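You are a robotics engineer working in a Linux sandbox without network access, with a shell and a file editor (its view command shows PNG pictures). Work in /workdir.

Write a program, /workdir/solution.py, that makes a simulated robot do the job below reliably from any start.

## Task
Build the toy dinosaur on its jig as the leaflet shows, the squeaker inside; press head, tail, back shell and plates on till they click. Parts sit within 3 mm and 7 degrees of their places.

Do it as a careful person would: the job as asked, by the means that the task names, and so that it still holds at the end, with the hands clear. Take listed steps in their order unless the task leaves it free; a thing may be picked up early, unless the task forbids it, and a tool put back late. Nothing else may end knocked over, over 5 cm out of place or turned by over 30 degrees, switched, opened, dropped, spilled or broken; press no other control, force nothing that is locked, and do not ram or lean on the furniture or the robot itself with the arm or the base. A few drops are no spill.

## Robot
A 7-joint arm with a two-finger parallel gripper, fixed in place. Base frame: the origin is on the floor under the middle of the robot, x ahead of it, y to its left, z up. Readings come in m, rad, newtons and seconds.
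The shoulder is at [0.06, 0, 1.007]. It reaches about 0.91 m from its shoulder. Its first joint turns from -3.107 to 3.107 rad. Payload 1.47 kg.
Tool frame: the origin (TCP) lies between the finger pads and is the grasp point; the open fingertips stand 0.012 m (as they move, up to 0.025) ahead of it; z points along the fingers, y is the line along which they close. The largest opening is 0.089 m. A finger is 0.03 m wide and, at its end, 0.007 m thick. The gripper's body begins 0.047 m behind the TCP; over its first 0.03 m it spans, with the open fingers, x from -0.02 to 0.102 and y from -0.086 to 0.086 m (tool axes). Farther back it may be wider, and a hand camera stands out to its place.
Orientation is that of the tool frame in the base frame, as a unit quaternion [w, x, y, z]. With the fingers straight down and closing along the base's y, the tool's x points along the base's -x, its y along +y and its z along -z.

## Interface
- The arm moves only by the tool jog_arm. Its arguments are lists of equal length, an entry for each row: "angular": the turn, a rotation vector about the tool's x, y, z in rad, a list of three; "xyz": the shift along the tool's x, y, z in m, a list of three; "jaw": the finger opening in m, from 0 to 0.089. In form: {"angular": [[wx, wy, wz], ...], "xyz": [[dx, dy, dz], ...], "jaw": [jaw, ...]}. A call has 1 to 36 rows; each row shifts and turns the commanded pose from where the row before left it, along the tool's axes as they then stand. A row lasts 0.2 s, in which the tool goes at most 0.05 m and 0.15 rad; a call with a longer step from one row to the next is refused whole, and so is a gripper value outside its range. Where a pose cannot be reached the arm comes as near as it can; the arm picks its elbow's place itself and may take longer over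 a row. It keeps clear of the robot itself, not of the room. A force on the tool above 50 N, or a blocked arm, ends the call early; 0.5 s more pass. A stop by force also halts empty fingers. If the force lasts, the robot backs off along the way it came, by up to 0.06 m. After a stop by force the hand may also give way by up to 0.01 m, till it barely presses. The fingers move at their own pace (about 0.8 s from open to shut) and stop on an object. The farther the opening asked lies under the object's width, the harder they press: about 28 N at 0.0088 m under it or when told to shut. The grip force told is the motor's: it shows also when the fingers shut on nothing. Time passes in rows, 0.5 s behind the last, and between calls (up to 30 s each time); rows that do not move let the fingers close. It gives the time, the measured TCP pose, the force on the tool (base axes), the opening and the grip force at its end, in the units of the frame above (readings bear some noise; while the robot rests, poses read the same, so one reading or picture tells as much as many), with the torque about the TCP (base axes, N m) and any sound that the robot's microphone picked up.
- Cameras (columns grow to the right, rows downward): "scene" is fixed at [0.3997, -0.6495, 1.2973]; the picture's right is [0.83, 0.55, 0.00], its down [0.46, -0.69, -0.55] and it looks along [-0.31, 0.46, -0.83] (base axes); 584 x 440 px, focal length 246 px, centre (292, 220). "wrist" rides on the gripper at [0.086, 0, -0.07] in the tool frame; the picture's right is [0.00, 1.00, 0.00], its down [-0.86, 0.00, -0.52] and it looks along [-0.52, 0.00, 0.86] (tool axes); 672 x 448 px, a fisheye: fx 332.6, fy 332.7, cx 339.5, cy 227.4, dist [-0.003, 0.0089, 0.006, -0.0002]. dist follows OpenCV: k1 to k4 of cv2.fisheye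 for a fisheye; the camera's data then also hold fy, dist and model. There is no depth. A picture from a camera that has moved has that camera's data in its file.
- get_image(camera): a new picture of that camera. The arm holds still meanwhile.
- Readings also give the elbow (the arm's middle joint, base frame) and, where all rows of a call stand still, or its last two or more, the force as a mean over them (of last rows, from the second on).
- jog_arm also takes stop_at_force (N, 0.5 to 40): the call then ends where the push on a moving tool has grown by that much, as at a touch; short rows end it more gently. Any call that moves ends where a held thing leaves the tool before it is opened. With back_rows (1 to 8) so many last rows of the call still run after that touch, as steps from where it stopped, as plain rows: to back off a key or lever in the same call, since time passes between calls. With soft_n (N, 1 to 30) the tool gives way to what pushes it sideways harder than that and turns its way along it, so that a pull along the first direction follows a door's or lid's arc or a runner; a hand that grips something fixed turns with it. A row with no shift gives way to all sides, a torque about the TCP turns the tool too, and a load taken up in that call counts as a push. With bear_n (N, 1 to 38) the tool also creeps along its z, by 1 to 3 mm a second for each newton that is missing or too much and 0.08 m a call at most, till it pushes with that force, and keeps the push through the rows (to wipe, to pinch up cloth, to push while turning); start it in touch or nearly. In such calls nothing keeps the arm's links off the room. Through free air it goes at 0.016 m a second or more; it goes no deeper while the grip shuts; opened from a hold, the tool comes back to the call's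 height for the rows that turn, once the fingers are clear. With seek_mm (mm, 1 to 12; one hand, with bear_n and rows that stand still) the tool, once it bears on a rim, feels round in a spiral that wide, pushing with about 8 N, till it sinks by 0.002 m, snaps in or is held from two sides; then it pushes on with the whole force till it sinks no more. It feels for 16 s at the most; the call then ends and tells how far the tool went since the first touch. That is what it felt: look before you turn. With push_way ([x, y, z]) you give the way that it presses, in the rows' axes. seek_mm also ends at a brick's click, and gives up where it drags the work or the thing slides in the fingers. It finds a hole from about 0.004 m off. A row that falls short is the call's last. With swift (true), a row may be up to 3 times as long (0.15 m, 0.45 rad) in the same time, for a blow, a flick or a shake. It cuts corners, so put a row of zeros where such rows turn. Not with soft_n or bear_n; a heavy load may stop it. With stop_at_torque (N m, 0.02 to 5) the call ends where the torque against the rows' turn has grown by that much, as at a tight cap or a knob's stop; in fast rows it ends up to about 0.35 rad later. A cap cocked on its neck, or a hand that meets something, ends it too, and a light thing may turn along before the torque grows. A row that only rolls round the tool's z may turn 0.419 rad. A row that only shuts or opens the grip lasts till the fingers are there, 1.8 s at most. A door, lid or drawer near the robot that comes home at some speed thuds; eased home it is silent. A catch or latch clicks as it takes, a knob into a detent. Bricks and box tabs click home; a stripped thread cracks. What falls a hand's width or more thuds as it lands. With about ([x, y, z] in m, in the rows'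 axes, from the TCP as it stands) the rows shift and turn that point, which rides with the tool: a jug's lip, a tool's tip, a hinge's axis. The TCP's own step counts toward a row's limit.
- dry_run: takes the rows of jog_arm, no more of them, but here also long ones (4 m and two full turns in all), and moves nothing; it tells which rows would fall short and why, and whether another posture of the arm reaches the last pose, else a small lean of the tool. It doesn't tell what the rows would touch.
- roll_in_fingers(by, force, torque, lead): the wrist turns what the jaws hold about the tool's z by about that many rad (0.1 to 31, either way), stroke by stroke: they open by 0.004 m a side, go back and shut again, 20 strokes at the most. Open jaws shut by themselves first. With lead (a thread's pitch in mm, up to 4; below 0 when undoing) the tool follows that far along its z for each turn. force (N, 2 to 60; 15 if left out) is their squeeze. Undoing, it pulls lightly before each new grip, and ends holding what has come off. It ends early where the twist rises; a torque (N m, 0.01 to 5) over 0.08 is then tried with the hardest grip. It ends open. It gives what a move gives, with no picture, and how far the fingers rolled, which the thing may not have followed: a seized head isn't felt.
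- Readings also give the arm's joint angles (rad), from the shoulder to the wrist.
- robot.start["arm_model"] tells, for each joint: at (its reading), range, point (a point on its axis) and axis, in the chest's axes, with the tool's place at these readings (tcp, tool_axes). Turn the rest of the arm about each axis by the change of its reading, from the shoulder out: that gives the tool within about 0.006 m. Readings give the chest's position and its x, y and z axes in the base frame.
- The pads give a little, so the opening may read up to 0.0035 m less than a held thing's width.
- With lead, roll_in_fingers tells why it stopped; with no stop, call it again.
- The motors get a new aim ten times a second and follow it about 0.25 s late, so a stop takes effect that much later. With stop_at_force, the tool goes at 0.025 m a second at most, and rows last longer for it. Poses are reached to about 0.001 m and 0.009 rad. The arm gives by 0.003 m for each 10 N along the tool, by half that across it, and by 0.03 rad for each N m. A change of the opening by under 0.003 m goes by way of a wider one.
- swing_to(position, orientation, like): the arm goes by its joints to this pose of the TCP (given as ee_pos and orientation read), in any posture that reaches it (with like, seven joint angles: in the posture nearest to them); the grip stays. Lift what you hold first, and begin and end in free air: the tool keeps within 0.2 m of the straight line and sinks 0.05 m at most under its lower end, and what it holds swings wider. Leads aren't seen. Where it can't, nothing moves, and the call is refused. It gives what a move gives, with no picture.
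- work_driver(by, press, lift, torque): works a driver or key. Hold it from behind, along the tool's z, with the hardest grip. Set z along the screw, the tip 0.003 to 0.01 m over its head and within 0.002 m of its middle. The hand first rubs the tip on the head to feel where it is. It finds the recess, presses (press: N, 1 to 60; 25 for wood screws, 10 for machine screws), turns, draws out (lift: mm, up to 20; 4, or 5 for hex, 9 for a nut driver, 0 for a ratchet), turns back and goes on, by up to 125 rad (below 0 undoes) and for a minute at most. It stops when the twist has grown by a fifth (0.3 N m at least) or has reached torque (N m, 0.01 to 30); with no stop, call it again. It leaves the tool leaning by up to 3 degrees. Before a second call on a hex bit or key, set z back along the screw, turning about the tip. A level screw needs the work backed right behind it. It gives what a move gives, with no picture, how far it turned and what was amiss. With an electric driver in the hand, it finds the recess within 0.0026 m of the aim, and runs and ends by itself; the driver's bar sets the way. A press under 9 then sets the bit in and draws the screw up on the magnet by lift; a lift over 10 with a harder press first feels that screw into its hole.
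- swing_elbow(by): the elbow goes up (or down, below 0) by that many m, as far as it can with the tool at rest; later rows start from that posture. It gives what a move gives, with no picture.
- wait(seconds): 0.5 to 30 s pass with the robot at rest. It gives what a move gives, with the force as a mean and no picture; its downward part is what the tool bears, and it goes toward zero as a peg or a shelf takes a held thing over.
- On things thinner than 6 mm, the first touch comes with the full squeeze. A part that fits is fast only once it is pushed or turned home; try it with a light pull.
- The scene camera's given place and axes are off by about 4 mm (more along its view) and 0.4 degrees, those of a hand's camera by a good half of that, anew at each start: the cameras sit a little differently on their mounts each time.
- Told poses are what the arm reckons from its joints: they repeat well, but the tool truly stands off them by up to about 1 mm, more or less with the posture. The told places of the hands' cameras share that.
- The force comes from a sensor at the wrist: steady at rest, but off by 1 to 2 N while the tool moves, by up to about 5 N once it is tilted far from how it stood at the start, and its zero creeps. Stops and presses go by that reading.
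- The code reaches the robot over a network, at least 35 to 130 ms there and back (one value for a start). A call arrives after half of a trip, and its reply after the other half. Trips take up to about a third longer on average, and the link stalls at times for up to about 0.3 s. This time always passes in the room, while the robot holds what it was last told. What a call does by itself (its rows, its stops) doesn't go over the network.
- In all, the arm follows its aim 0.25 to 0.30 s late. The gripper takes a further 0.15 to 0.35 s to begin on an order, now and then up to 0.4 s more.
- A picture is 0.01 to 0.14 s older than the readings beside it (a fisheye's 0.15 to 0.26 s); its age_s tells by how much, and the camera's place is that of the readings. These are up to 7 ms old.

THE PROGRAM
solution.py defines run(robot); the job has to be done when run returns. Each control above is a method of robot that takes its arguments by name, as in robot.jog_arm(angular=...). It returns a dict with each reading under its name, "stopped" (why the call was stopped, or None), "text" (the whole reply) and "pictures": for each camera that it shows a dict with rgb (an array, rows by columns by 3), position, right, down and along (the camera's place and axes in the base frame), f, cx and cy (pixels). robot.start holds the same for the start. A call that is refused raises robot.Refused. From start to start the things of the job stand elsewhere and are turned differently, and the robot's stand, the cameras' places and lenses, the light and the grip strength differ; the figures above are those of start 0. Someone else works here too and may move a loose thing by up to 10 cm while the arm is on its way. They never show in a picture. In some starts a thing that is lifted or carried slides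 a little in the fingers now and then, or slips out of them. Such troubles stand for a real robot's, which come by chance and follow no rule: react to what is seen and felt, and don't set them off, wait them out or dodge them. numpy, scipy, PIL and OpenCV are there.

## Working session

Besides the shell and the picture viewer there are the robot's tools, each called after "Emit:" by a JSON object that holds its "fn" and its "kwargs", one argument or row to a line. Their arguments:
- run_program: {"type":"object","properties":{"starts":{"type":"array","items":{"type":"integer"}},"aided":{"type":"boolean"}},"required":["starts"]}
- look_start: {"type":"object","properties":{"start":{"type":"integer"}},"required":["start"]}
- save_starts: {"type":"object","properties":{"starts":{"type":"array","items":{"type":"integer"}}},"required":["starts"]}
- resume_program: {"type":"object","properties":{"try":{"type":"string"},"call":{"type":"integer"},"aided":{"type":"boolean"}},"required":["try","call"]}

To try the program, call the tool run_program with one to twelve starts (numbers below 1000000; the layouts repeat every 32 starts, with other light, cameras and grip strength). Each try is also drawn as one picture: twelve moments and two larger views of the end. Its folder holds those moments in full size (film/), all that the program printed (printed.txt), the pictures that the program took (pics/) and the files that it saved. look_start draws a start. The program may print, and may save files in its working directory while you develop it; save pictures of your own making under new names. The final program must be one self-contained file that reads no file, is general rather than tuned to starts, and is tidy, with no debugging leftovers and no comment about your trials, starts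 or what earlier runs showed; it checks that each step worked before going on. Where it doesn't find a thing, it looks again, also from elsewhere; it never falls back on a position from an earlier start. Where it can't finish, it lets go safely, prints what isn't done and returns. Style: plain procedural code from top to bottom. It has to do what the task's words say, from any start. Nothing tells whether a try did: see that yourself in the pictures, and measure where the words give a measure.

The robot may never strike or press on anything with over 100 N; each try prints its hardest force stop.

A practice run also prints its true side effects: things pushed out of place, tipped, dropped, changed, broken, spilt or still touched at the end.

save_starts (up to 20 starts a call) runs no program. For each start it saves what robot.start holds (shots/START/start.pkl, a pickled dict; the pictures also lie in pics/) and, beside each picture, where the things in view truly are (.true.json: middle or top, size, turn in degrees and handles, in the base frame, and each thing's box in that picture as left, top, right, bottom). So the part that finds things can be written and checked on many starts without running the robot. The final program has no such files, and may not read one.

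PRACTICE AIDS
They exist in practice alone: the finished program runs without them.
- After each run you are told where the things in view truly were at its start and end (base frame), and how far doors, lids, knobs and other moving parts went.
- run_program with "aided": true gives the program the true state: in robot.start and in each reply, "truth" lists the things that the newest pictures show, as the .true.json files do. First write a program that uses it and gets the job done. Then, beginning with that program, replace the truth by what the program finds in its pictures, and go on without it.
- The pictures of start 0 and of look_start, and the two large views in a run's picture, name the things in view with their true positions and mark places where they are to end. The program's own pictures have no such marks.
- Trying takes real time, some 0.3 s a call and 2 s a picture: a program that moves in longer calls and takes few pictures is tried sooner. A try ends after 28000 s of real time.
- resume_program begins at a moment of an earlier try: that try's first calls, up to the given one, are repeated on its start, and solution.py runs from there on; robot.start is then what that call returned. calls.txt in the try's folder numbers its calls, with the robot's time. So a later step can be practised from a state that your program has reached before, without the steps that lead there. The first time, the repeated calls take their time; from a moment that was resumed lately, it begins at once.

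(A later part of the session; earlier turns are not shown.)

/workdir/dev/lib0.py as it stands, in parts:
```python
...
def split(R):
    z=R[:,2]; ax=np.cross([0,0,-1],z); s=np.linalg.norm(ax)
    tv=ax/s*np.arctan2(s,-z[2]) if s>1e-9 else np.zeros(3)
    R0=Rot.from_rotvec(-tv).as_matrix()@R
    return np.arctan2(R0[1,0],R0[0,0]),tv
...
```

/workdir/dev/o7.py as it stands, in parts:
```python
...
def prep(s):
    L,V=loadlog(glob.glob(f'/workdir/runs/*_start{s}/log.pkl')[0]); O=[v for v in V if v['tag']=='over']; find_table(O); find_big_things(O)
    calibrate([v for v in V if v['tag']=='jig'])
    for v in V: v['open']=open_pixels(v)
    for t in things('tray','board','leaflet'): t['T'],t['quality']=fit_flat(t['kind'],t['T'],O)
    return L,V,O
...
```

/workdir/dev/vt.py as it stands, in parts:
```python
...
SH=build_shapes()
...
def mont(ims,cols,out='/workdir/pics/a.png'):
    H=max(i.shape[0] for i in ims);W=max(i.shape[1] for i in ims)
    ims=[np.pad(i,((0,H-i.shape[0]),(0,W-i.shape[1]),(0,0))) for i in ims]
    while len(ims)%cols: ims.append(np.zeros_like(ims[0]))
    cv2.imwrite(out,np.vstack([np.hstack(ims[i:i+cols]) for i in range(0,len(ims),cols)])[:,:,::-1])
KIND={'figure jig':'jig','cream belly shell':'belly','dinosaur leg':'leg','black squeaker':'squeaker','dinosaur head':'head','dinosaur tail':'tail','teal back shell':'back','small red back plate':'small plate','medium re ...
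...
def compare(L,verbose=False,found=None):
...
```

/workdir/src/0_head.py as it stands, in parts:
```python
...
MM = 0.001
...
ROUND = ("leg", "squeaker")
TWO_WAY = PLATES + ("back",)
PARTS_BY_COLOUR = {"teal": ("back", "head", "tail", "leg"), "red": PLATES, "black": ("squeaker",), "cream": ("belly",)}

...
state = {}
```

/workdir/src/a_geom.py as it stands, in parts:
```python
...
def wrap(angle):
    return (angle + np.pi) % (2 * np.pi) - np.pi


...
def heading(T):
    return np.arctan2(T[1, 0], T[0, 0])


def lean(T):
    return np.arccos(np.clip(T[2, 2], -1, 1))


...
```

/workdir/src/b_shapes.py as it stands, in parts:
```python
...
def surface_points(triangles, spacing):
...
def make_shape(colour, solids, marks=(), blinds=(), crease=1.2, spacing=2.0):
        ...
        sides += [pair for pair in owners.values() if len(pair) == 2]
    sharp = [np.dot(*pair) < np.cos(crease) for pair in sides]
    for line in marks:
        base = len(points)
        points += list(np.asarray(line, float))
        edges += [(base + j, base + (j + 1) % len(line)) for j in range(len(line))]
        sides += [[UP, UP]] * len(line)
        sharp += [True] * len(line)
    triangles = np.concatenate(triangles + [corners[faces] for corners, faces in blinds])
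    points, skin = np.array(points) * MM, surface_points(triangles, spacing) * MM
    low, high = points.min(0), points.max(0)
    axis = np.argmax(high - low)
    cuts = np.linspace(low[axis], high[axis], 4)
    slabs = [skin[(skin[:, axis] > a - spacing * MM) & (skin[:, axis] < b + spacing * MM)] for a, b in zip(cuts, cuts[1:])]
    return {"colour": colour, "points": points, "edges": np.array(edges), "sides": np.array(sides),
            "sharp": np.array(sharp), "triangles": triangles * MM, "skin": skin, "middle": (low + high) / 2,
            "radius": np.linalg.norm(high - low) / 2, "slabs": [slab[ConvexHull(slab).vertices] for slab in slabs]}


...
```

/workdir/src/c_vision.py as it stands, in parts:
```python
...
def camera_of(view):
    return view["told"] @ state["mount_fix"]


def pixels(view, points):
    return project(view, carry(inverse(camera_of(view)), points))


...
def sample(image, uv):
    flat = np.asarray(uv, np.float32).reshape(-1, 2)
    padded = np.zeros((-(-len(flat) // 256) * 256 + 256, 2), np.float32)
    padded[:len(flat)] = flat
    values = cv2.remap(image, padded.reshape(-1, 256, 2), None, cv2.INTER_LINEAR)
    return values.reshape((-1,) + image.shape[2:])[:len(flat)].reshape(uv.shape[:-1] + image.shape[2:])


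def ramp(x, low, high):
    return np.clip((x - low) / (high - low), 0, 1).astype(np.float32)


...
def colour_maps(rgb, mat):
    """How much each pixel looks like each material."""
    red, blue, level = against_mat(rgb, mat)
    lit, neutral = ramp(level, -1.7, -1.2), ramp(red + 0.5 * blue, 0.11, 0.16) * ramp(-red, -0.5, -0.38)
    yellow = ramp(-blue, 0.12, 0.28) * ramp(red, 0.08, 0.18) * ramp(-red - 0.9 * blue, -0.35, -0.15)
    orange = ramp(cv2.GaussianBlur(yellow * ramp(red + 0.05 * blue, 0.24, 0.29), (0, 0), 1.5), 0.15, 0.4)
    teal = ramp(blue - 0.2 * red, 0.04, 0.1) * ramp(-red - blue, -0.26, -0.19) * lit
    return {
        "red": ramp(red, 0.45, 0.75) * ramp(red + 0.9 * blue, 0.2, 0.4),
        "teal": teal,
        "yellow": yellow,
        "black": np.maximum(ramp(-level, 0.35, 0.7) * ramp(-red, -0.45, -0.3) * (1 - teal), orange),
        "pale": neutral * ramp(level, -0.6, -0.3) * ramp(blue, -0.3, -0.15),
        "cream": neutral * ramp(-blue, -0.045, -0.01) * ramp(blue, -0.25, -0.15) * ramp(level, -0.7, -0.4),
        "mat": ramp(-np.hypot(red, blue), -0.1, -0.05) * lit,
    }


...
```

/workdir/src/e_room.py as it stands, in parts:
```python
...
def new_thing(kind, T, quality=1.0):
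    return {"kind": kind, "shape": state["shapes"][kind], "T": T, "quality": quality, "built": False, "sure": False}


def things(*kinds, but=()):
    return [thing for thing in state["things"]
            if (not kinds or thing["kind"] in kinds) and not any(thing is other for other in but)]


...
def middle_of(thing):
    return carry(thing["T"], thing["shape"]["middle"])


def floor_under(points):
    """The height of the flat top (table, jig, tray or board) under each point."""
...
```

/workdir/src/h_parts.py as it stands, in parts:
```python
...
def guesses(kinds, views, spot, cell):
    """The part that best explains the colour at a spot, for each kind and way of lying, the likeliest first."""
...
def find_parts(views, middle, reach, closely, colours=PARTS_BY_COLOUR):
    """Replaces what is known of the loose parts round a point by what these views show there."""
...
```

```bash
cd /workdir && cat src/h_parts.py src/z_run.py; echo ------; cat dev/vt.py dev/xd.py dev/x6.py dev/o7.py
```

```text
# ---------------------------------------------------------------- finding the loose parts

def draw(mask, outlines, value):
    for outline in outlines:
        cv2.fillConvexPoly(mask, cv2.convexHull(np.round(16 * outline).astype(np.int32)), value, cv2.LINE_8, 4)
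    return mask


def without(view, group, colour):
    """The view with those pixels left out in which these things hide the table or show this colour."""
    outlines = []
    for thing in group:
        if thing["kind"] == "leaflet":
            outlines.append(carry(thing["T"], thing["shape"]["skin"]))
        elif thing["shape"]["colour"] == colour or thing["kind"] == "belly" and thing["built"]:
            outlines += [carry(thing["T"], slab) for slab in thing["shape"]["slabs"]]
        elif colour == "red" and thing["kind"] in ("jig", "belly"):
            outlines.append(carry(thing["T"], oval(7, 7, MARKS[thing["kind"]][0][2], MARKS[thing["kind"]][0][0]) * MM))
    covered = draw(np.zeros(view["open"].shape, np.uint8), [pixels(view, outline) for outline in outlines], 1)
    return dict(view, open=view["open"] * (1 - cv2.dilate(covered, np.ones((5, 5)))))


def patch_round(views, colour, spot, reach, cell):
    """One colour of each view, laid onto a level square round a spot."""
    grid = map_points(cell, 2 * int(reach / cell), spot[:2], spot[2])
    layers, shown = seen_from_above(views, [view["maps"][colour] for view in views], grid)
    return {"corner": grid[0, 0], "cell": cell, "layers": layers, "counted": 0.2 + 0.8 * shown,
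            "eyes": [camera_of(view)[:3, 3] for view in views]}


def overlap(shape, T, patch, search):
    """How well a shape's silhouettes match a patch (0 to 1) after the best level shift, and the shifted pose."""
    corner, cell = patch["corner"], patch["cell"]
    steps, rim, both, either = int(search / cell), int(0.005 / cell), 0, 1e-6
    slabs = [carry(T, slab) for slab in shape["slabs"]]
    for eye, layer, counted in zip(patch["eyes"], patch["layers"], patch["counted"]):
        outlines = [((eye + (slab - eye) * (corner[2] - eye[2]) / (slab[:, 2:] - eye[2]) - corner) / cell)[:, 1::-1] for slab in slabs]
        low, high = np.vstack(outlines).min(0).astype(int) - rim, np.vstack(outlines).max(0).astype(int) + rim + 2
        if low.min() < steps or high.max() + steps > len(layer):
            continue
        inside = draw(np.zeros((high - low)[::-1], np.float32), [outline - low for outline in outlines], 1)
        inside = (inside + cv2.erode(inside, cv2.getStructuringElement(cv2.MORPH_CROSS, (3, 3)))) / 2
        around = cv2.dilate(inside, np.ones((2 * rim + 1,) * 2)) - inside
        window = np.s_[low[1] - steps:high[1] + steps, low[0] - steps:high[0] + steps]
        both = both + cv2.matchTemplate(layer[window], inside, cv2.TM_CCORR)
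        either = either + cv2.matchTemplate(counted[window], inside, cv2.TM_CCORR) + cv2.matchTemplate(layer[window], around, cv2.TM_CCORR)
    scores = np.zeros((2 * steps + 1,) * 2) + both / either
    best = np.unravel_index(scores.argmax(), scores.shape)
    return scores[best], shifted(T, np.append(np.subtract(best, steps) * cell, 0))


def resting(shape, R, spot, floor):
    """The pose of a part that is turned by R, has its middle over a spot and touches a floor."""
    return pose(np.append((spot - R @ shape["middle"])[:2], floor - np.min(shape["points"] @ R[2])), R)


def ways_to_lie(kind, odd):
    """The rotations in which a part commonly rests or, with odd, those in which it rests after a fall."""
    if kind in ROUND:
        ways = [(0.8, 360, 30)] if odd else [(0, 1, 1), (0.3, 360, 45), (np.pi / 2, 180, 15)]
    elif kind in PLATES:
        ways = [(0.8, 360, 20), (2.2, 360, 20)] if odd else [(0, 180, 15), (np.pi / 2, 360, 15)]
    else:
        yaws = 360 if kind in ("head", "tail") else 180
        ways = [(np.pi, yaws, 10), (np.pi / 2, 360, 10), (-np.pi / 2, yaws, 10)] if odd else [(0, yaws, 10)]
    return [[turn(UP * np.radians(yaw)) @ turn([roll, 0, 0]) for yaw in range(0, yaws, step)] for roll, yaws, step in ways]


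def floors_near(spot):
    """The heights on which a part near this spot may stand; a plate also stands in the slots of the board's rail."""
    around = floor_under(spot + np.array([(x, y, 0) for x in (-0.015, 0, 0.015) for y in (-0.015, 0, 0.015)]))
    slots = [thing["T"][2, 3] + 8 * MM for thing in things("board") if around.max() > thing["T"][2, 3] + 17 * MM]
    return np.unique(np.round(np.append(around, slots), 3))


def guesses(kinds, views, spot, cell):
    """The part that best explains the colour at a spot, for each kind and way of lying, the likeliest first."""
    found = []
    for odd in (False, True):
        for kind in kinds:
            shape = state["shapes"][kind]
            search = 0.7 * shape["radius"]
            patch = patch_round(views, shape["colour"], spot, 2 * shape["radius"] + search + 0.02, max(cell, shape["radius"] / 40))
            for rotations in ways_to_lie(kind, odd):
                for floor in floors_near(spot):
                    score, T = max((overlap(shape, resting(shape, R, spot, floor), patch, search) for R in rotations), key=lambda match: match[0])
                    found.append(new_thing(kind, T, score - 0.05 * odd))
        found.sort(key=lambda thing: -thing["quality"])
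        if found[0]["quality"] > 0.68:
            break
    return found


def fit_part(guess, views, screens):
    """Fits a guessed part to the edges, as resting flat unless a leaning pose fits clearly better."""
    kind, shape, T = guess["kind"], guess["shape"], guess["T"]
    widths, swing = (5, 3, 2, 1.5, 1, 1), 0.005 / shape["radius"]
    motion, flat = fit([(shape, T)], views, [0.003, 0.003, 0.0006, 1e-4, 1e-4, swing], widths=widths, screens=screens)
    free_motion, free = fit([(shape, T)], views, [0.003, 0.003, 0.004, swing, swing, swing], widths=widths, screens=screens)
    if free > flat + 0.05 or 0.1 < lean(T) < 1.5:
        motion, flat = free_motion, free
    patch = patch_round(views, shape["colour"], carry(motion @ T, shape["middle"]), 2 * shape["radius"] + 0.02, max(0.0006, shape["radius"] / 60))
    return new_thing(kind, motion @ T, (flat + overlap(shape, motion @ T, patch, 0)[0]) / 2)


def recognise(kinds, views, spot, closely):
    """The part at a spot. Seen closely, it is fitted to its edges and told from its look-alikes."""
    found = guesses(kinds, views, spot, 0.0008 if closely else 0.0012)
    likeness = {thing["kind"]: thing["quality"] for thing in found[::-1]}
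    if not closely or found[0]["quality"] < 0.35:
        return dict(found[0], likeness=likeness)
    screens = members(things("board", "tray", "jig"))
    fitted = sorted((fit_part(guess, views, screens) for guess in found[:6] if guess["quality"] > found[0]["quality"] - 0.15),
                    key=lambda thing: -thing["quality"])
    best = fitted[0]
    best["sure"] = best["quality"] > 0.6 and all(other["quality"] < best["quality"] - 0.04 for other in fitted if other["kind"] != best["kind"])
    if best["kind"] in MARKS:
        T, vote = right_way_round(best["kind"], best["T"], views)
        best = dict(best if T is best["T"] else fit_part(dict(best, T=T), views, screens), sure=best["sure"] and vote > 0.4, vote=vote)
    return dict(best, likeness=likeness)


def find_parts(views, middle, reach, closely, colours=PARTS_BY_COLOUR):
    """Replaces what is known of the loose parts round a point by what these views show there."""
    grid = map_points(0.003, 2 * int(reach / 0.003), middle[:2])
    spots = grid.reshape(-1, 3)
    spots[:, 2] = floor_under(spots) + 0.012
    region = on_table(grid) & (np.linalg.norm(grid[..., :2] - middle[:2], axis=2) < reach)
    for colour in sorted(colours):
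        old = [thing for thing in things(*PARTS_BY_COLOUR[colour]) if not thing["built"]]
        left, new = [without(view, things(but=old), colour) for view in views], []
        layers, shown = seen_from_above(left, [view["maps"][colour] for view in left], grid)
        heat = cv2.GaussianBlur(layers.sum(0) / np.maximum(shown.sum(0), min(len(views), 2)), (0, 0), 4 if colour == "cream" else 1) * region
        for _ in range(14):
            spot = spots[heat.argmax()]
            if heat.max() < (0.2 if colour in ("red", "black") else 0.4):
                break
            showing = [view for view in left if sample(view["open"], pixels(view, spot[None]))[0] > 0.99] or left
            part = recognise(PARTS_BY_COLOUR[colour], sorted(showing, key=lambda view: np.linalg.norm(camera_of(view)[:3, 3] - spot))[:4], spot, closely)
            heat[np.linalg.norm(grid - spot, axis=2) < (0.05 if colour == "cream" else 0.014)] = 0
            if state.get("debug"): print(colour, spot, part["kind"], round(part["quality"], 2))
            if part["quality"] > 0.4:
                new.append(part)
                left = [without(view, [part], colour) for view in left]
                heat[cKDTree(carry(part["T"], part["shape"]["skin"])[:, :2]).query(grid[..., :2], distance_upper_bound=0.012)[0] < 1] = 0
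        gone = [thing for thing in old if np.linalg.norm((middle_of(thing) - middle)[:2]) < reach - 0.01
                or any(np.linalg.norm(middle_of(thing) - middle_of(part)) < 0.6 * thing["shape"]["radius"] + 0.005 for part in new)]
        state["things"] = things(but=gone) + new


# ---------------------------------------------------------------- the job

def set_up(robot):
    note(robot.start)
    picture = robot.start["pictures"]["wrist"]
    state.update(robot=robot, jaw=WIDE_OPEN, mount_fix=np.eye(4), mat=None, calibrated=False, shapes=build_shapes(),
                 arm={name: np.array(value) for name, value in robot.start["arm_model"].items()}, things=[], held=None,
                 chest=np.array(robot.start["chest position"]), mount=inverse(state["tool"]) @ told_camera(picture))
    state["shoulder"] = state["chest"] + state["arm"]["point"][0]
    state["table_height"] = state["shoulder"][2] - SHOULDER_HEIGHT
------
import numpy as np, cv2, pickle, glob, sys, time
from scipy.spatial.transform import Rotation
from scipy import ndimage
from scipy.optimize import least_squares
np.set_printoptions(precision=4,suppress=True,linewidth=200)
for f in sorted(glob.glob('/workdir/src/*.py')): exec(compile(open(f).read(),f,'exec'))
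state.update(mount_fix=np.eye(4),mat=None,calibrated=False)
SH=build_shapes()
def loadview(f):
    r=pickle.load(open(f,'rb')); return make_view(r['pictures']['wrist'],pose(*r['pose']) if 'pose' in r else np.eye(4),r.get('gap',0.089))
def overlay(view,items,z=4,pad=12,box=None,match=None):
    lines=[contour(s,T,view,[o for o in items if o[1] is not T],spacing=2.0) for s,T in items]
    uv=np.vstack([l['uv'] for l in lines])
    if box is None:
        c=(uv.min(0)+uv.max(0))/2; h=(uv.max(0)-uv.min(0))/2+pad
    else: c=(uv.min(0)+uv.max(0))/2 if len(uv) else np.array([336,224]); h=np.array(box)/2
    lo=np.round(c-h); W,H=(2*h*z).astype(int)
    M=np.float32([[z,0,-lo[0]*z],[0,z,-lo[1]*z]])
    im=cv2.warpAffine(view['rgb'],M,(W,H),flags=cv2.INTER_CUBIC)
    for l in lines:
        for p,o in zip((l['uv']-lo)*z,l['outline']): cv2.circle(im,(int(round(p[0])),int(round(p[1]))),1,(255,255,0) if o else (255,0,255),-1)
    return im[::-1,::-1]
def mont(ims,cols,out='/workdir/pics/a.png'):
    H=max(i.shape[0] for i in ims);W=max(i.shape[1] for i in ims)
    ims=[np.pad(i,((0,H-i.shape[0]),(0,W-i.shape[1]),(0,0))) for i in ims]
    while len(ims)%cols: ims.append(np.zeros_like(ims[0]))
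    cv2.imwrite(out,np.vstack([np.hstack(ims[i:i+cols]) for i in range(0,len(ims),cols)])[:,:,::-1])
KIND={'figure jig':'jig','cream belly shell':'belly','dinosaur leg':'leg','black squeaker':'squeaker','dinosaur head':'head','dinosaur tail':'tail','teal back shell':'back','small red back plate':'small plate','medium red back plate':'medium plate','large red back plate':'large plate','white parts board':'board','tray of dinosaur shells':'tray','dinosaur leaflet':'leaflet'}
class FakeRobot: pass
def loadlog(f,tags=None):
    L=pickle.load(open(f,'rb')); r=FakeRobot(); r.start=L['start']
    global build_shapes
    keep=build_shapes; build_shapes=lambda: SH
    set_up(r); build_shapes=keep
    if state.get('mat') is None: state['mat']=mat_colour(L['start']['pictures']['wrist']['rgb'])
    views=[]
    for v in L['views']:
        if tags is None or v['tag'] in tags:
            w=make_view(v['picture'],v['tool'],v['gap']); w['tag']=v['tag']; views.append(w)
    return L,views
def over(s): return loadlog(glob.glob(f'/workdir/runs/01[678]_start{s}/log.pkl')[0])
def compare(L,verbose=False,found=None):
    out=[]; P=[t for t in (found or things()) if t['kind'] not in FOOTPRINTS]; used=set()
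    for t in L['truth']:
        k=KIND[t['name']]
        if k in FOOTPRINTS: continue
        d=[np.linalg.norm(middle_of(p)-t['centre']) for p in P]; i=int(np.argmin(d)) if d else -1
        if i<0 or d[i]>0.02: out.append(f"MISS {k} {t['centre']} tilt{t['tilt']}"); continue
        used.add(i); p=P[i]; tl=np.degrees(lean(p['T']))
        dy=np.degrees(wrap(heading(p['T'])-np.radians(t['yaw']+(180 if k in('belly','head') else 0))))
        if k in TWO_WAY or k=='belly': dy=(dy+90)%180-90
        if k in ROUND or t['tilt']>30: dy=0
        if verbose or p['kind']!=k or d[i]>0.008 or abs(tl-t['tilt'])>25 or p['quality']<0.55 or (abs(dy)>15 and k not in PLATES):
            out.append(f"{k}->{p['kind'] if p['kind']!=k else ''} q{p['quality']:.2f} {d[i]*1000:.0f}mm tilt{t['tilt']}/{tl:.0f} dy{dy:.0f}")
    out+=[f"EXTRA {p['kind']} {middle_of(p).round(3)} q{p['quality']:.2f}" for i,p in enumerate(P) if i not in used]
    return out

import pickle, json, time
np.set_printoptions(precision=2,suppress=True,linewidth=200)
KIND={'figure jig':'jig','cream belly shell':'belly','dinosaur leg':'leg','black squeaker':'squeaker','dinosaur head':'head','dinosaur tail':'tail','teal back shell':'back','small red back plate':'small plate','medium red back plate':'medium plate','large red back plate':'large plate','white parts board':'board','tray of dinosaur shells':'tray','dinosaur leaflet':'leaflet'}
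LOG={'views':[],'truth':[]}
_note=note
def gather(r):
    for t in r.get('truth',[]) or []:
        if not any(t['name']==o['name'] and np.linalg.norm(np.subtract(t['centre'],o['centre']))<0.003 for o in LOG['truth']): LOG['truth'].append(t)
def note(r):
    gather(r); return _note(r)
def take_view():
    note(state["robot"].wait(seconds=0.5))
    r=state["robot"].get_image(camera="wrist"); gather(r)
    LOG['views'].append({'picture':r['pictures']['wrist'],'tool':state['tool'],'gap':state['gap'],'joints':state['joints'],'tag':LOG.get('tag')})
    return make_view(r["pictures"]["wrist"], state["tool"], state["gap"])
def truth_things(truth):
    out=[]
    for t in truth:
        k=KIND[t['name']]; yaw=np.radians(t['yaw'])+(np.pi if k in('jig','belly','head') else 0); sh=state['shapes'][k]
        T=flat_pose(t['centre'][0],t['centre'][1],t['foot_top_z'][0],yaw)@pose(-sh['middle']*[1,1,0])
        if k=='leaflet': T=flat_pose(t['centre'][0],t['centre'][1],0.74,yaw)@pose((0,-0.0965,0))
        out.append(new_thing(k,T))
    return out
def run(robot):
    set_up(robot); state['mat']=mat_colour(robot.start['pictures']['wrist']['rgb']); gather(robot.start)
    LOG['start']={k:v for k,v in robot.start.items()}
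    LOG['tag']='over'; views=overview(); find_big_things(views)
    state['things']+=[t for t in truth_things(LOG['truth']) if t['kind'] not in FOOTPRINTS]
    J=things('jig')[0]['T'][:3,3]; seen=[]; LOG['tag']='jig'
    for k in range(4):
        v=look_at(J,seen,0.22,tilts=(0,) if k<3 else (0.6,-0.4,0.35))
        if v: seen.append(v)
        else: print('no jig view')
    raw=[t for t in LOG['truth'] if KIND[t['name']] not in FOOTPRINTS]
    rng=np.random.default_rng(int(abs(J[0]*1e5+J[1]*1e4)))
    score=[(t.get('tilt',0)>1)*3+(np.hypot(t['centre'][0]-.06,t['centre'][1])>0.8)*1+rng.random()*1.5 for t in raw]
    pick=sorted(np.argsort(score)[::-1][:8],key=lambda i:bearing(raw[i]['centre']))
    for i in pick:
        seen=[]; LOG['tag']=('part',raw[i]['name'],raw[i]['centre'])
        for k in range(3):
            v=look_at(np.array(raw[i]['centre']),seen)
            if v: seen.append(v)
            else: print('no view',raw[i],k)
    pickle.dump(LOG,open('log.pkl','wb'))
exec(open('/workdir/dev/vt.py').read())
def prep(s):
    L,V=loadlog(glob.glob(f'/workdir/runs/*_start{s}/log.pkl')[0]); O=[v for v in V if v['tag']=='over']; find_table(O); find_big_things(O)
    calibrate([v for v in V if v['tag']=='jig'])
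    for v in V: v['open']=open_pixels(v)
    for t in things('tray','board','leaflet'): t['T'],t['quality']=fit_flat(t['kind'],t['T'],O)
    return L,V,O
if __name__=='__main__':
  for s in map(int,sys.argv[1:]):
    L,V,O=prep(s); j=things('jig')[0]; tr=[t for t in L['truth'] if 'jig' in t['name']][0]
    print(s,'jig q%.2f'%j['quality'],((j['T'][:3,3]-tr['centre']+[0,0,.01])*1000).round(1),'mount',(state['mount_fix'][:3,3]*1000).round(1),np.degrees(turn_vector(state['mount_fix'])).round(2),[round(t['quality'],2) for t in things()])
    t1=time.time(); find_parts(O,state['table'][:3,3],0.72,False)
    print('   ',f'{time.time()-t1:.1f}s',' | '.join(x.replace(' plate','') for x in compare(L)),flush=True)
```

```bash
cd /workdir && python3 - <<'E'
import re
p='src/b_shapes.py'; s=open(p).read()
s=s.replace("""    triangles = np.concatenate(triangles + [corners[faces] for corners, faces in blinds])
    points, skin = np.array(points) * MM, surface_points(triangles, spacing) * MM
    low, high = points.min(0), points.max(0)
    axis = np.argmax(high - low)
    cuts = np.linspace(low[axis], high[axis], 4)
    slabs = [skin[(skin[:, axis] > a - spacing * MM) & (skin[:, axis] < b + spacing * MM)] for a, b in zip(cuts, cuts[1:])]
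""","""    body = surface_points(np.concatenate(triangles), spacing) * MM
    triangles = np.concatenate(triangles + [corners[faces] for corners, faces in blinds])
    points, skin = np.array(points) * MM, surface_points(triangles, spacing) * MM
    low, high = points.min(0), points.max(0)
    axis = np.argmax(high - low)
    cuts = np.linspace(low[axis], high[axis], 5 if high[axis] - low[axis] > 0.06 else 3)
    slabs = [body[(body[:, axis] > a - spacing * MM) & (body[:, axis] < b + spacing * MM)] for a, b in zip(cuts, cuts[1:])]
""")
open(p,'w').write(s)
p='src/h_parts.py'; s=open(p).read()
s=s.replace("""            if state.get("debug"): print(colour, spot, part["kind"], round(part["quality"], 2))\n""","")
s=s.replace("""                    found.append(new_thing(kind, T, score - 0.05 * odd))""","""                    found.append(new_thing(kind, T, score - 0.05 * odd))""")
open(p,'w').write(s)
E
cat > dev/p1.py <<'E'
exec(open('/workdir/dev/o7.py').read().split("if __name__")[0])
for s in map(int,sys.argv[1:]):
    L,V,O=prep(s)
    for t in L['truth']:
        k=KIND[t['name']]
        if k in('head','tail','leg','back'):
            c=np.array(t['centre']); sp=c.copy(); sp[2]=floor_under(c[None])[0]+0.012
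            vs=sorted([v for v in O if sample(v['open'],pixels(v,c[None]))[0]>0.99],key=lambda v:np.linalg.norm(camera_of(v)[:3,3]-c))[:4]
            g=guesses(PARTS_BY_COLOUR['teal'],vs,sp,0.0012)
            lk={t['kind']:round(t['quality'],2) for t in g[::-1]}
            print(s,k,'r%.2f'%np.hypot(c[0]-.06,c[1]),[lk.get(x) for x in ('back','head','tail','leg')])
E
python3 dev/p1.py 65 67 68 72 81
```

```text
65 leg r0.65 [np.float64(0.1), np.float64(0.31), np.float64(0.32), np.float64(0.62)]
65 leg r0.73 [np.float64(0.11), np.float64(0.35), np.float64(0.39), np.float64(0.65)]
65 leg r0.43 [np.float64(0.1), np.float64(0.3), np.float64(0.34), np.float64(0.7)]
65 leg r0.73 [np.float64(0.1), np.float64(0.31), np.float64(0.36), np.float64(0.64)]
65 head r0.53 [np.float64(0.31), np.float64(0.65), np.float64(0.62), np.float64(0.57)]
65 tail r0.51 [np.float64(0.2), np.float64(0.53), np.float64(0.68), np.float64(0.56)]
65 back r0.32 [np.float64(0.87), np.float64(0.73), np.float64(0.66), np.float64(0.59)]
67 leg r0.48 [np.float64(0.1), np.float64(0.3), np.float64(0.35), np.float64(0.71)]
67 leg r0.61 [np.float64(0.18), np.float64(0.3), np.float64(0.33), np.float64(0.8)]
67 leg r0.51 [np.float64(0.18), np.float64(0.31), np.float64(0.33), np.float64(0.77)]
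67 leg r0.53 [np.float64(0.18), np.float64(0.28), np.float64(0.3), np.float64(0.78)]
67 head r0.64 [np.float64(0.33), np.float64(0.87), np.float64(0.74), np.float64(0.65)]
67 tail r0.64 [np.float64(0.46), np.float64(0.61), np.float64(0.73), np.float64(0.64)]
67 back r0.70 [np.float64(0.89), np.float64(0.73), np.float64(0.66), np.float64(0.6)]
68 leg r0.54 [np.float64(0.11), np.float64(0.32), np.float64(0.34), np.float64(0.77)]
68 leg r0.47 [np.float64(0.13), np.float64(0.33), np.float64(0.36), np.float64(0.76)]
68 leg r0.69 [np.float64(0.13), np.float64(0.4), np.float64(0.46), np.float64(0.82)]
68 leg r0.70 [np.float64(0.12), np.float64(0.36), np.float64(0.4), np.float64(0.81)]
68 head r0.42 [np.float64(0.34), np.float64(0.82), np.float64(0.74), np.float64(0.67)]
68 tail r0.52 [np.float64(0.24), np.float64(0.62), np.float64(0.78), np.float64(0.62)]
68 back r0.44 [np.float64(0.86), np.float64(0.73), np.float64(0.67), np.float64(0.59)]
72 leg r0.58 [np.float64(0.16), np.float64(0.34), np.float64(0.34), np.float64(0.74)]
72 leg r0.82 [np.float64(0.14), np.float64(0.41), np.float64(0.44), np.float64(0.75)]
72 leg r0.50 [np.float64(0.21), np.float64(0.49), np.float64(0.45), np.float64(0.76)]
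72 leg r0.46 [np.float64(0.21), np.float64(0.5), np.float64(0.45), np.float64(0.72)]
72 head r0.38 [np.float64(0.29), np.float64(0.78), np.float64(0.72), np.float64(0.7)]
72 tail r0.70 [np.float64(0.22), np.float64(0.59), np.float64(0.7), np.float64(0.6)]
72 back r0.59 [np.float64(0.81), np.float64(0.74), np.float64(0.66), np.float64(0.61)]
81 leg r0.51 [np.float64(0.12), np.float64(0.32), np.float64(0.36), np.float64(0.71)]
81 leg r0.70 [np.float64(0.12), np.float64(0.34), np.float64(0.37), np.float64(0.74)]
81 leg r0.38 [np.float64(0.12), np.float64(0.37), np.float64(0.41), np.float64(0.83)]
81 leg r0.43 [np.float64(0.14), np.float64(0.37), np.float64(0.38), np.float64(0.64)]
81 head r0.34 [np.float64(0.22), np.float64(0.56), np.float64(0.53), np.float64(0.57)]
81 tail r0.34 [np.float64(0.15), np.float64(0.41), np.float64(0.51), np.float64(0.45)]
81 back r0.48 [np.float64(0.61), np.float64(0.7), np.float64(0.65), np.float64(0.57)]
```

```bash
cd /workdir && python3 - <<'E'
p='src/0_head.py'; s=open(p).read()
s=s.replace('''PARTS_BY_COLOUR = {''','''# A small part also fits inside a big one's outline, so the big ones get a start.
SIZE_BONUS = {"back": 0.2, "head": 0.1, "tail": 0.09}
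PARTS_BY_COLOUR = {''')
open(p,'w').write(s)
p='src/h_parts.py'; s=open(p).read()
s=s.replace("found.append(new_thing(kind, T, score - 0.05 * odd))","found.append(new_thing(kind, T, score + SIZE_BONUS.get(kind, 0) * ramp(score, 0.2, 0.5) - 0.05 * odd))")
open(p,'w').write(s)
E
cat > dev/p2.py <<'E'
exec(open('/workdir/dev/o7.py').read().split("if __name__")[0])
for s in map(int,sys.argv[1:]):
    L,V,O=prep(s)
    ims=[]
    tr={KIND[t['name']]:np.array(t['centre']) for t in L['truth']}
    c=tr['belly']
    vs=sorted([v for v in V if sample(v['open'],pixels(v,c[None]))[0]>0.99],key=lambda v:np.linalg.norm(camera_of(v)[:3,3]-c))
    for v in [vs[0]]+[v for v in vs if v['tag']=='over'][:1]:
        u=pixels(v,c[None])[0].astype(int)
        M=np.float32([[1.5,0,-(u[0]-150)*1.5],[0,1.5,-(u[1]-110)*1.5]])
        W=lambda im: cv2.warpAffine(im,M,(450,330))
        ims+=[W(v['rgb'])]+[W(np.dstack([v['maps'][k]*255]*3).astype(np.uint8)) for k in('teal','cream')]
    mont(ims,3)
    for k in ('jig','tray','board','belly','back','head','leg'):
        v=O[2]; print(k,[tuple(sample(v['rgb'],pixels(v,tr[k][None]))[0].tolist()) for v in O])
E
python3 dev/p2.py 81
```

```text
jig [(254, 255, 255), (243, 255, 254), (254, 254, 254), (255, 255, 255), (255, 255, 254)]
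tray [(97, 99, 99), (0, 0, 0), (82, 83, 83), (255, 255, 255), (255, 255, 255)]
board [(255, 255, 255), (255, 255, 255), (255, 255, 255), (255, 255, 254), (255, 255, 255)]
belly [(0, 0, 0), (0, 0, 0), (0, 0, 0), (81, 82, 81), (255, 255, 255)]
back [(114, 169, 172), (0, 0, 0), (164, 226, 228), (246, 255, 255), (252, 255, 255)]
head [(24, 24, 24), (0, 0, 0), (228, 232, 224), (146, 205, 206), (226, 255, 255)]
leg [(228, 243, 245), (56, 57, 56), (208, 223, 225), (168, 221, 222), (78, 79, 78)]
```

View /workdir/pics/a.png

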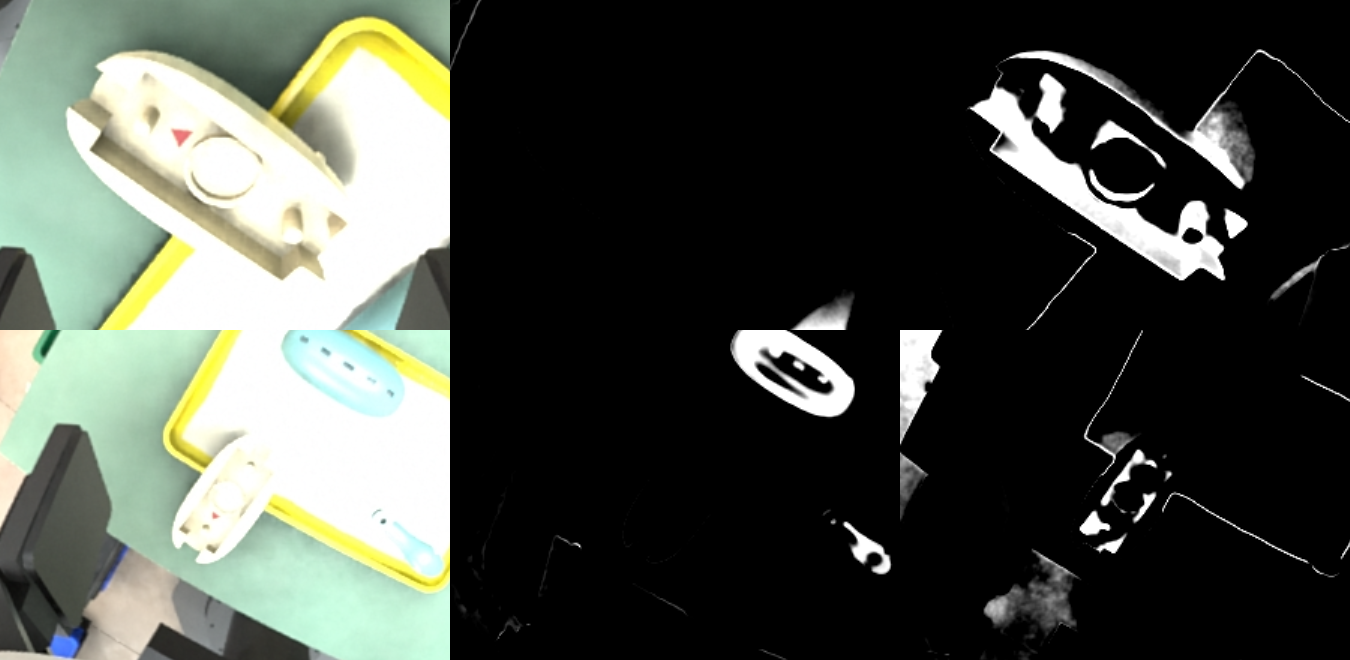

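```bash
cd /workdir && python3 - <<'E'
p='src/c_vision.py'; s=open(p).read()
s=s.replace("""    teal = ramp(blue - 0.2 * red, 0.04, 0.1) * ramp(-red - blue, -0.26, -0.19) * lit
    return {
        "red": ramp(red, 0.45, 0.75) * ramp(red + 0.9 * blue, 0.2, 0.4),
        "teal": teal,""","""    teal = ramp(blue - 0.2 * red, 0.04, 0.1) * ramp(-red - blue, -0.26, -0.19) * lit
    cream = neutral * ramp(-blue, -0.045, -0.01) * ramp(blue, -0.25, -0.15) * ramp(level, -0.7, -0.4)
    r, g, b = cv2.GaussianBlur(rgb.astype(np.float32), (0, 0), 0.8).transpose(2, 0, 1)
    glare = ramp(g, 225, 245) * ramp(mat[2], 5.15, 5.25)
    return {
        "red": ramp(red, 0.45, 0.75) * ramp(red + 0.9 * blue, 0.2, 0.4),
        "teal": np.maximum(teal, glare * ramp(b - r, 16, 28) * ramp(b - g, -12, -5)),""")
s=s.replace("""        "cream": neutral * ramp(-blue, -0.045, -0.01) * ramp(blue, -0.25, -0.15) * ramp(level, -0.7, -0.4),""",
"""        "cream": np.maximum(cream, glare * ramp(r - b, 4, 10) * ramp(b, 175, 200) * ramp(r - g, -8, -3)),""")
open(p,'w').write(s)
E
cat > dev/p3.py <<'E'
exec(open('/workdir/dev/o7.py').read().split("if __name__")[0])
nv=int(sys.argv[1])
for s in map(int,sys.argv[2:]):
    L,V,O=prep(s); base=list(things())
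    t1=time.time(); find_parts(O,state['table'][:3,3],0.72,False); print(s,f'over {time.time()-t1:.1f}s',' | '.join(x.replace(' plate','') for x in compare(L)),flush=True)
    tags=[]
    for v in V:
        if v['tag'][0]=='part' and v['tag'] not in tags: tags.append(v['tag'])
    for tag in tags:
        vs=[v for v in V if v['tag']==tag][:nv]; k=KIND[tag[1]]; c=np.array(tag[2]); t=[t for t in L['truth'] if t['centre']==tag[2]][0]
        t1=time.time(); find_parts(vs,c,0.05,True,[SH[k]['colour']])
        p=min(things(but=base),key=lambda p:np.linalg.norm(middle_of(p)-c))
        dy=np.degrees(wrap(heading(p['T'])-np.radians(t['yaw']+(180 if k in('belly','head') else 0))))
        if k in TWO_WAY: dy=(dy+90)%180-90
        if k in ROUND or t['tilt']>30: dy=0
        print(f"   {k:12s} {'' if p['kind']==k else '->'+p['kind']} q{p['quality']:.2f} {'' if p['sure'] else 'UNSURE'} {((middle_of(p)-c)*1000).round(1)} tilt {t['tilt']}/{np.degrees(lean(p['T'])):.0f} dy{dy:.1f} vote{p.get('vote',0):.1f} {time.time()-t1:.1f}s")
E
(python3 dev/p3.py 2 65 67 68 72 74 > /tmp/a.txt 2>&1 &  python3 dev/p3.py 2 77 81 82 87 89 > /tmp/b.txt 2>&1; wait); cat /tmp/a.txt /tmp/b.txt
```

```text
65 over 23.2s squeaker-> q0.44 5mm tilt0/0 dy0 | tail-> q0.77 9mm tilt0/0 dy-2 | small-> q0.48 4mm tilt0/0 dy8 | medium->small q0.47 13mm tilt0/0 dy-4 | large->medium q0.57 7mm tilt0/0 dy-1 | medium-> q0.68 8mm tilt90/90 dy0 | small-> q0.50 1mm tilt0/0 dy-16
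   medium plate  q0.81  [1.  2.5 1.8] tilt 90/90 dy0.0 vote0.0 0.3s
   small plate   q0.77  [1.2 1.9 1.3] tilt 0/0 dy-1.0 vote0.0 0.5s
   large plate   q0.78  [1.2 2.  2.8] tilt 0/1 dy1.2 vote0.0 1.9s
   leg           q0.73  [0.9 2.  1.9] tilt 18/18 dy0.0 vote2.0 2.3s
   medium plate  q0.78  [0.6 2.  2. ] tilt 0/0 dy0.1 vote0.0 0.6s
   tail          q0.60 UNSURE [ 0.9  2.2 -0.6] tilt 0/0 dy-0.8 vote0.0 1.7s
   head          q0.63  [0.1 2.8 0.4] tilt 0/0 dy-0.6 vote0.0 1.8s
   belly         q0.83  [-0.2  2.7  2.3] tilt 6/6 dy-0.7 vote3.9 0.8s
67 over 10.9s large->medium q0.68 4mm tilt0/0 dy0
   small plate   q0.61  [-0.6 -1.8 -1.3] tilt 76/81 dy0.0 vote0.0 0.3s
   squeaker      q0.87  [-1.2 -1.9 -1.1] tilt 0/0 dy0.0 vote2.0 0.2s
   medium plate  q0.84  [-1.1 -1.1 -0.7] tilt 0/0 dy0.3 vote0.0 0.3s
   leg           q0.71  [-1.7 -1.8 -3.2] tilt 0/0 dy0.0 vote2.0 2.8s
   large plate   q0.86  [-0.3 -1.6 -0.3] tilt 0/0 dy-0.2 vote0.0 1.7s
   small plate   q0.79  [-0.  -0.9 -0.1] tilt 0/0 dy-0.1 vote0.0 0.3s
   leg           q0.84  [-0.4 -1.6 -1.5] tilt 0/1 dy0.0 vote2.0 0.5s
   back          q0.91  [ 0.2 -1.2  1.5] tilt 0/0 dy0.6 vote0.0 0.5s
68 over 13.2s large->medium q0.72 8mm tilt0/0 dy0
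   small plate   q0.80  [-1.1 -2.   0.1] tilt 0/0 dy-1.4 vote0.0 0.3s
   leg           q0.83  [-0.5 -0.9 -1.3] tilt 0/1 dy0.0 vote2.0 0.5s
   leg           q0.85  [ 0.3 -0.9 -1.7] tilt 20/19 dy0.0 vote2.0 0.9s
   medium plate  q0.82  [-0.4 -1.8 -0.4] tilt 0/0 dy-0.9 vote0.0 0.3s
   tail          q0.79  [ 0.8 -2.1 -1.8] tilt 0/0 dy-0.2 vote0.0 0.4s
   head          q0.80  [ 0.2 -1.6 -1.1] tilt 0/0 dy-0.4 vote0.0 0.5s
   belly         q0.83  [ 0.6 -1.6  0. ] tilt 0/0 dy-0.6 vote3.9 1.0s
   back          q0.80  [ 0.3 -1.   1.9] tilt 0/0 dy0.0 vote0.0 0.6s
72 over 20.3s small-> q0.52 2mm tilt0/0 dy-33 | large->medium q0.68 9mm tilt0/0 dy0
   squeaker      q0.86  [ 0.1 -0.9  1.8] tilt 0/1 dy0.0 vote2.0 0.3s
   leg           q0.85 UNSURE [ 0.6 -1.2  2.4] tilt 92/93 dy0.0 vote0.0 0.5s
   leg           q0.88  [-1.4 -1.2  1.2] tilt 0/0 dy0.0 vote2.0 1.1s
   leg           q0.88 UNSURE [ 0.5 -1.   2.5] tilt 93/93 dy0.0 vote0.1 1.3s
   small plate   q0.81  [-1.3 -1.3  2.3] tilt 0/2 dy1.7 vote0.0 0.6s
   large plate   q0.78  [ 0.5 -0.9  1.4] tilt 0/0 dy0.8 vote0.0 2.0s
   small plate   q0.79  [ 0.1 -0.6  2.1] tilt 0/0 dy0.1 vote0.0 0.3s
   back          q0.65  [-0.1 -1.1  4.6] tilt 0/0 dy0.2 vote0.0 0.6s
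74 over 19.5s back-> q1.02 13mm tilt2/0 dy-4 | medium->small q0.69 3mm tilt0/0 dy0 | large->medium q0.64 7mm tilt0/0 dy-1
   leg           q0.80  [ 1.1  0.8 -0.8] tilt 18/18 dy0.0 vote2.0 0.9s
   medium plate  q0.80  [ 1.1  0.8 -0.6] tilt 0/0 dy-0.3 vote0.0 0.6s
   small plate   q0.75  [ 1.2  0.8 -0.4] tilt 0/0 dy0.5 vote0.0 2.2s
   small plate   q0.80  [1.  1.3 0.7] tilt 0/0 dy-0.7 vote0.0 0.3s
   leg           q0.83  [ 0.6  1.3 -1.4] tilt 0/1 dy0.0 vote2.0 1.2s
   belly         q0.84  [ 0.7  0.6 -0.1] tilt 0/0 dy-0.0 vote3.9 0.4s
   back          q0.60  [-3.5 -1.1  1. ] tilt 2/1 dy-0.2 vote0.0 0.4s
   head          q0.86  [ 0.8  0.7 -0.2] tilt 0/0 dy-0.5 vote0.0 1.0s
77 over 12.5s large->medium q0.74 8mm tilt0/0 dy15
   leg           q0.77  [-1.2  0.4 -0.1] tilt 0/0 dy0.0 vote2.0 0.5s
   medium plate  q0.79  [-0.9 -0.1 -0.2] tilt 0/0 dy-0.1 vote0.0 0.3s
   leg           q0.84  [-0.7 -0.1  0.3] tilt 20/21 dy0.0 vote2.0 0.9s
   leg           q0.83  [-1.6 -0.3  0. ] tilt 0/0 dy0.0 vote2.0 0.4s
   belly         q0.84  [-1.4 -0.1  0.7] tilt 5/5 dy-0.0 vote3.8 0.8s
   back          q0.89  [-0.9 -0.7  3.2] tilt 0/0 dy0.4 vote0.0 0.6s
   head          q0.69  [-1.1  0.1 -0.4] tilt 0/0 dy0.0 vote0.0 0.6s
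   tail          q0.76  [-0.5 -0.6 -1.2] tilt 0/0 dy0.3 vote0.0 0.4s
81 over 13.3s MISS belly [0.353, 0.222, 0.763] tilt6 | squeaker-> q0.42 5mm tilt0/90 dy0 | small-> q0.42 8mm tilt76/0 dy0 | medium->small q0.62 5mm tilt0/0 dy5 | MISS large [0.518, -0.405, 0.769] tilt0 | medium->small q0.63 6mm tilt0/0 dy3 | small-> q0.43 4mm tilt0/0 dy2
   small plate   q0.62  [ 1.   1.3 -0.9] tilt 76/78 dy0.0 vote0.0 0.3s
   squeaker      q0.76  [1.6 1.1 0.7] tilt 0/0 dy0.0 vote2.0 0.2s
   leg           q0.83  [ 0.9  0.7 -0.6] tilt 0/1 dy0.0 vote2.0 1.0s
   leg           q0.81  [ 0.6  1.5 -0.5] tilt 0/1 dy0.0 vote2.0 0.5s
   leg           q0.83  [ 0.8  0.2 -0.8] tilt 0/1 dy0.0 vote2.0 1.3s
   medium plate  q0.82  [ 1.1  1.1 -0.2] tilt 0/0 dy-0.4 vote0.0 0.3s
   tail          q0.80  [ 1.2  1.2 -1.7] tilt 0/0 dy1.3 vote0.0 0.4s
   belly         q0.67  [ 0.5  0.5 -0.3] tilt 6/5 dy0.6 vote3.7 1.5s
82 over 18.0s back-> q1.06 13mm tilt0/0 dy-4 | medium->small q0.67 4mm tilt0/0 dy-7 | large->medium q0.61 7mm tilt0/0 dy0 | EXTRA belly [0.458 0.257 0.763] q0.52
   small plate   q0.82  [-0.1 -0.9 -0.1] tilt 0/0 dy-0.7 vote0.0 0.3s
   leg           q0.76  [-0.4 -0.9 -0.3] tilt 0/0 dy0.0 vote2.0 0.5s
   medium plate  q0.79  [-0.1  0.1  0. ] tilt 90/90 dy0.0 vote0.0 0.3s
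   medium plate  q0.82  [-0.2 -0.4 -0.2] tilt 0/0 dy0.2 vote0.0 0.3s
   small plate   q0.83  [-0.6 -1.  -0.2] tilt 90/90 dy0.0 vote0.0 0.6s
   squeaker      q0.81  [-0.4 -0.9  0.5] tilt 0/0 dy0.0 vote2.0 0.3s
   tail          q0.69  [-1.1 -1.1 -2.2] tilt 0/0 dy-0.9 vote0.0 0.4s
   belly         q0.86  [-0.8 -0.3 -0. ] tilt 4/4 dy-0.2 vote3.9 0.6s
87 over 10.0s large->small q0.69 4mm tilt0/0 dy15 | EXTRA squeaker [ 0.848 -0.294  0.753] q0.62 | EXTRA squeaker [ 0.791 -0.294  0.753] q0.46
   squeaker      q0.79  [ 0.6  1.1 -0.2] tilt 0/0 dy0.0 vote2.0 0.5s
   medium plate  q0.84  [ 0.9  1.7 -0.4] tilt 0/0 dy0.1 vote0.0 0.3s
   small plate   q0.79  [ 0.1  0.7 -0.3] tilt 0/0 dy0.6 vote0.0 0.4s
   medium plate  q0.82  [ 0.8  1.  -0.2] tilt 0/0 dy-0.2 vote0.0 0.5s
   head          q0.86  [ 1.   0.8 -0.9] tilt 0/0 dy-0.4 vote0.0 0.5s
   back          q0.75  [-0.3  0.8  1.4] tilt 0/0 dy-0.5 vote0.0 0.5s
   tail          q0.79  [ 0.3  0.3 -3.1] tilt 0/0 dy-0.2 vote0.0 0.5s
   belly         q0.86  [0.3 0.7 0.1] tilt 4/4 dy-0.4 vote3.9 1.6s
89 over 11.3s medium->small q0.71 6mm tilt0/0 dy-4 | large->medium q0.73 6mm tilt0/0 dy0 | EXTRA squeaker [0.891 0.317 0.753] q0.46
   medium plate  q0.80  [ 1.2 -0.1 -1. ] tilt 0/0 dy-0.9 vote0.0 0.7s
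   leg           q0.74 UNSURE [ 1.3  0.  -1. ] tilt 94/86 dy0.0 vote0.2 0.4s
   squeaker      q0.82  [ 1.4  0.1 -0.3] tilt 0/1 dy0.0 vote2.0 0.2s
   leg           q0.81  [ 1.6 -0.3 -1.1] tilt 0/0 dy0.0 vote2.0 0.5s
   leg           q0.79  [ 1.5  0.1 -1.6] tilt 0/1 dy0.0 vote2.0 0.5s
   tail          q0.81  [ 1.4  0.4 -3.1] tilt 0/0 dy-0.6 vote0.0 0.4s
   back          q0.71  [0.7 0.2 0.8] tilt 0/0 dy-0.4 vote0.0 0.7s
   belly         q0.82  [ 0.8  0.4 -1. ] tilt 0/0 dy0.2 vote3.9 1.0s
```

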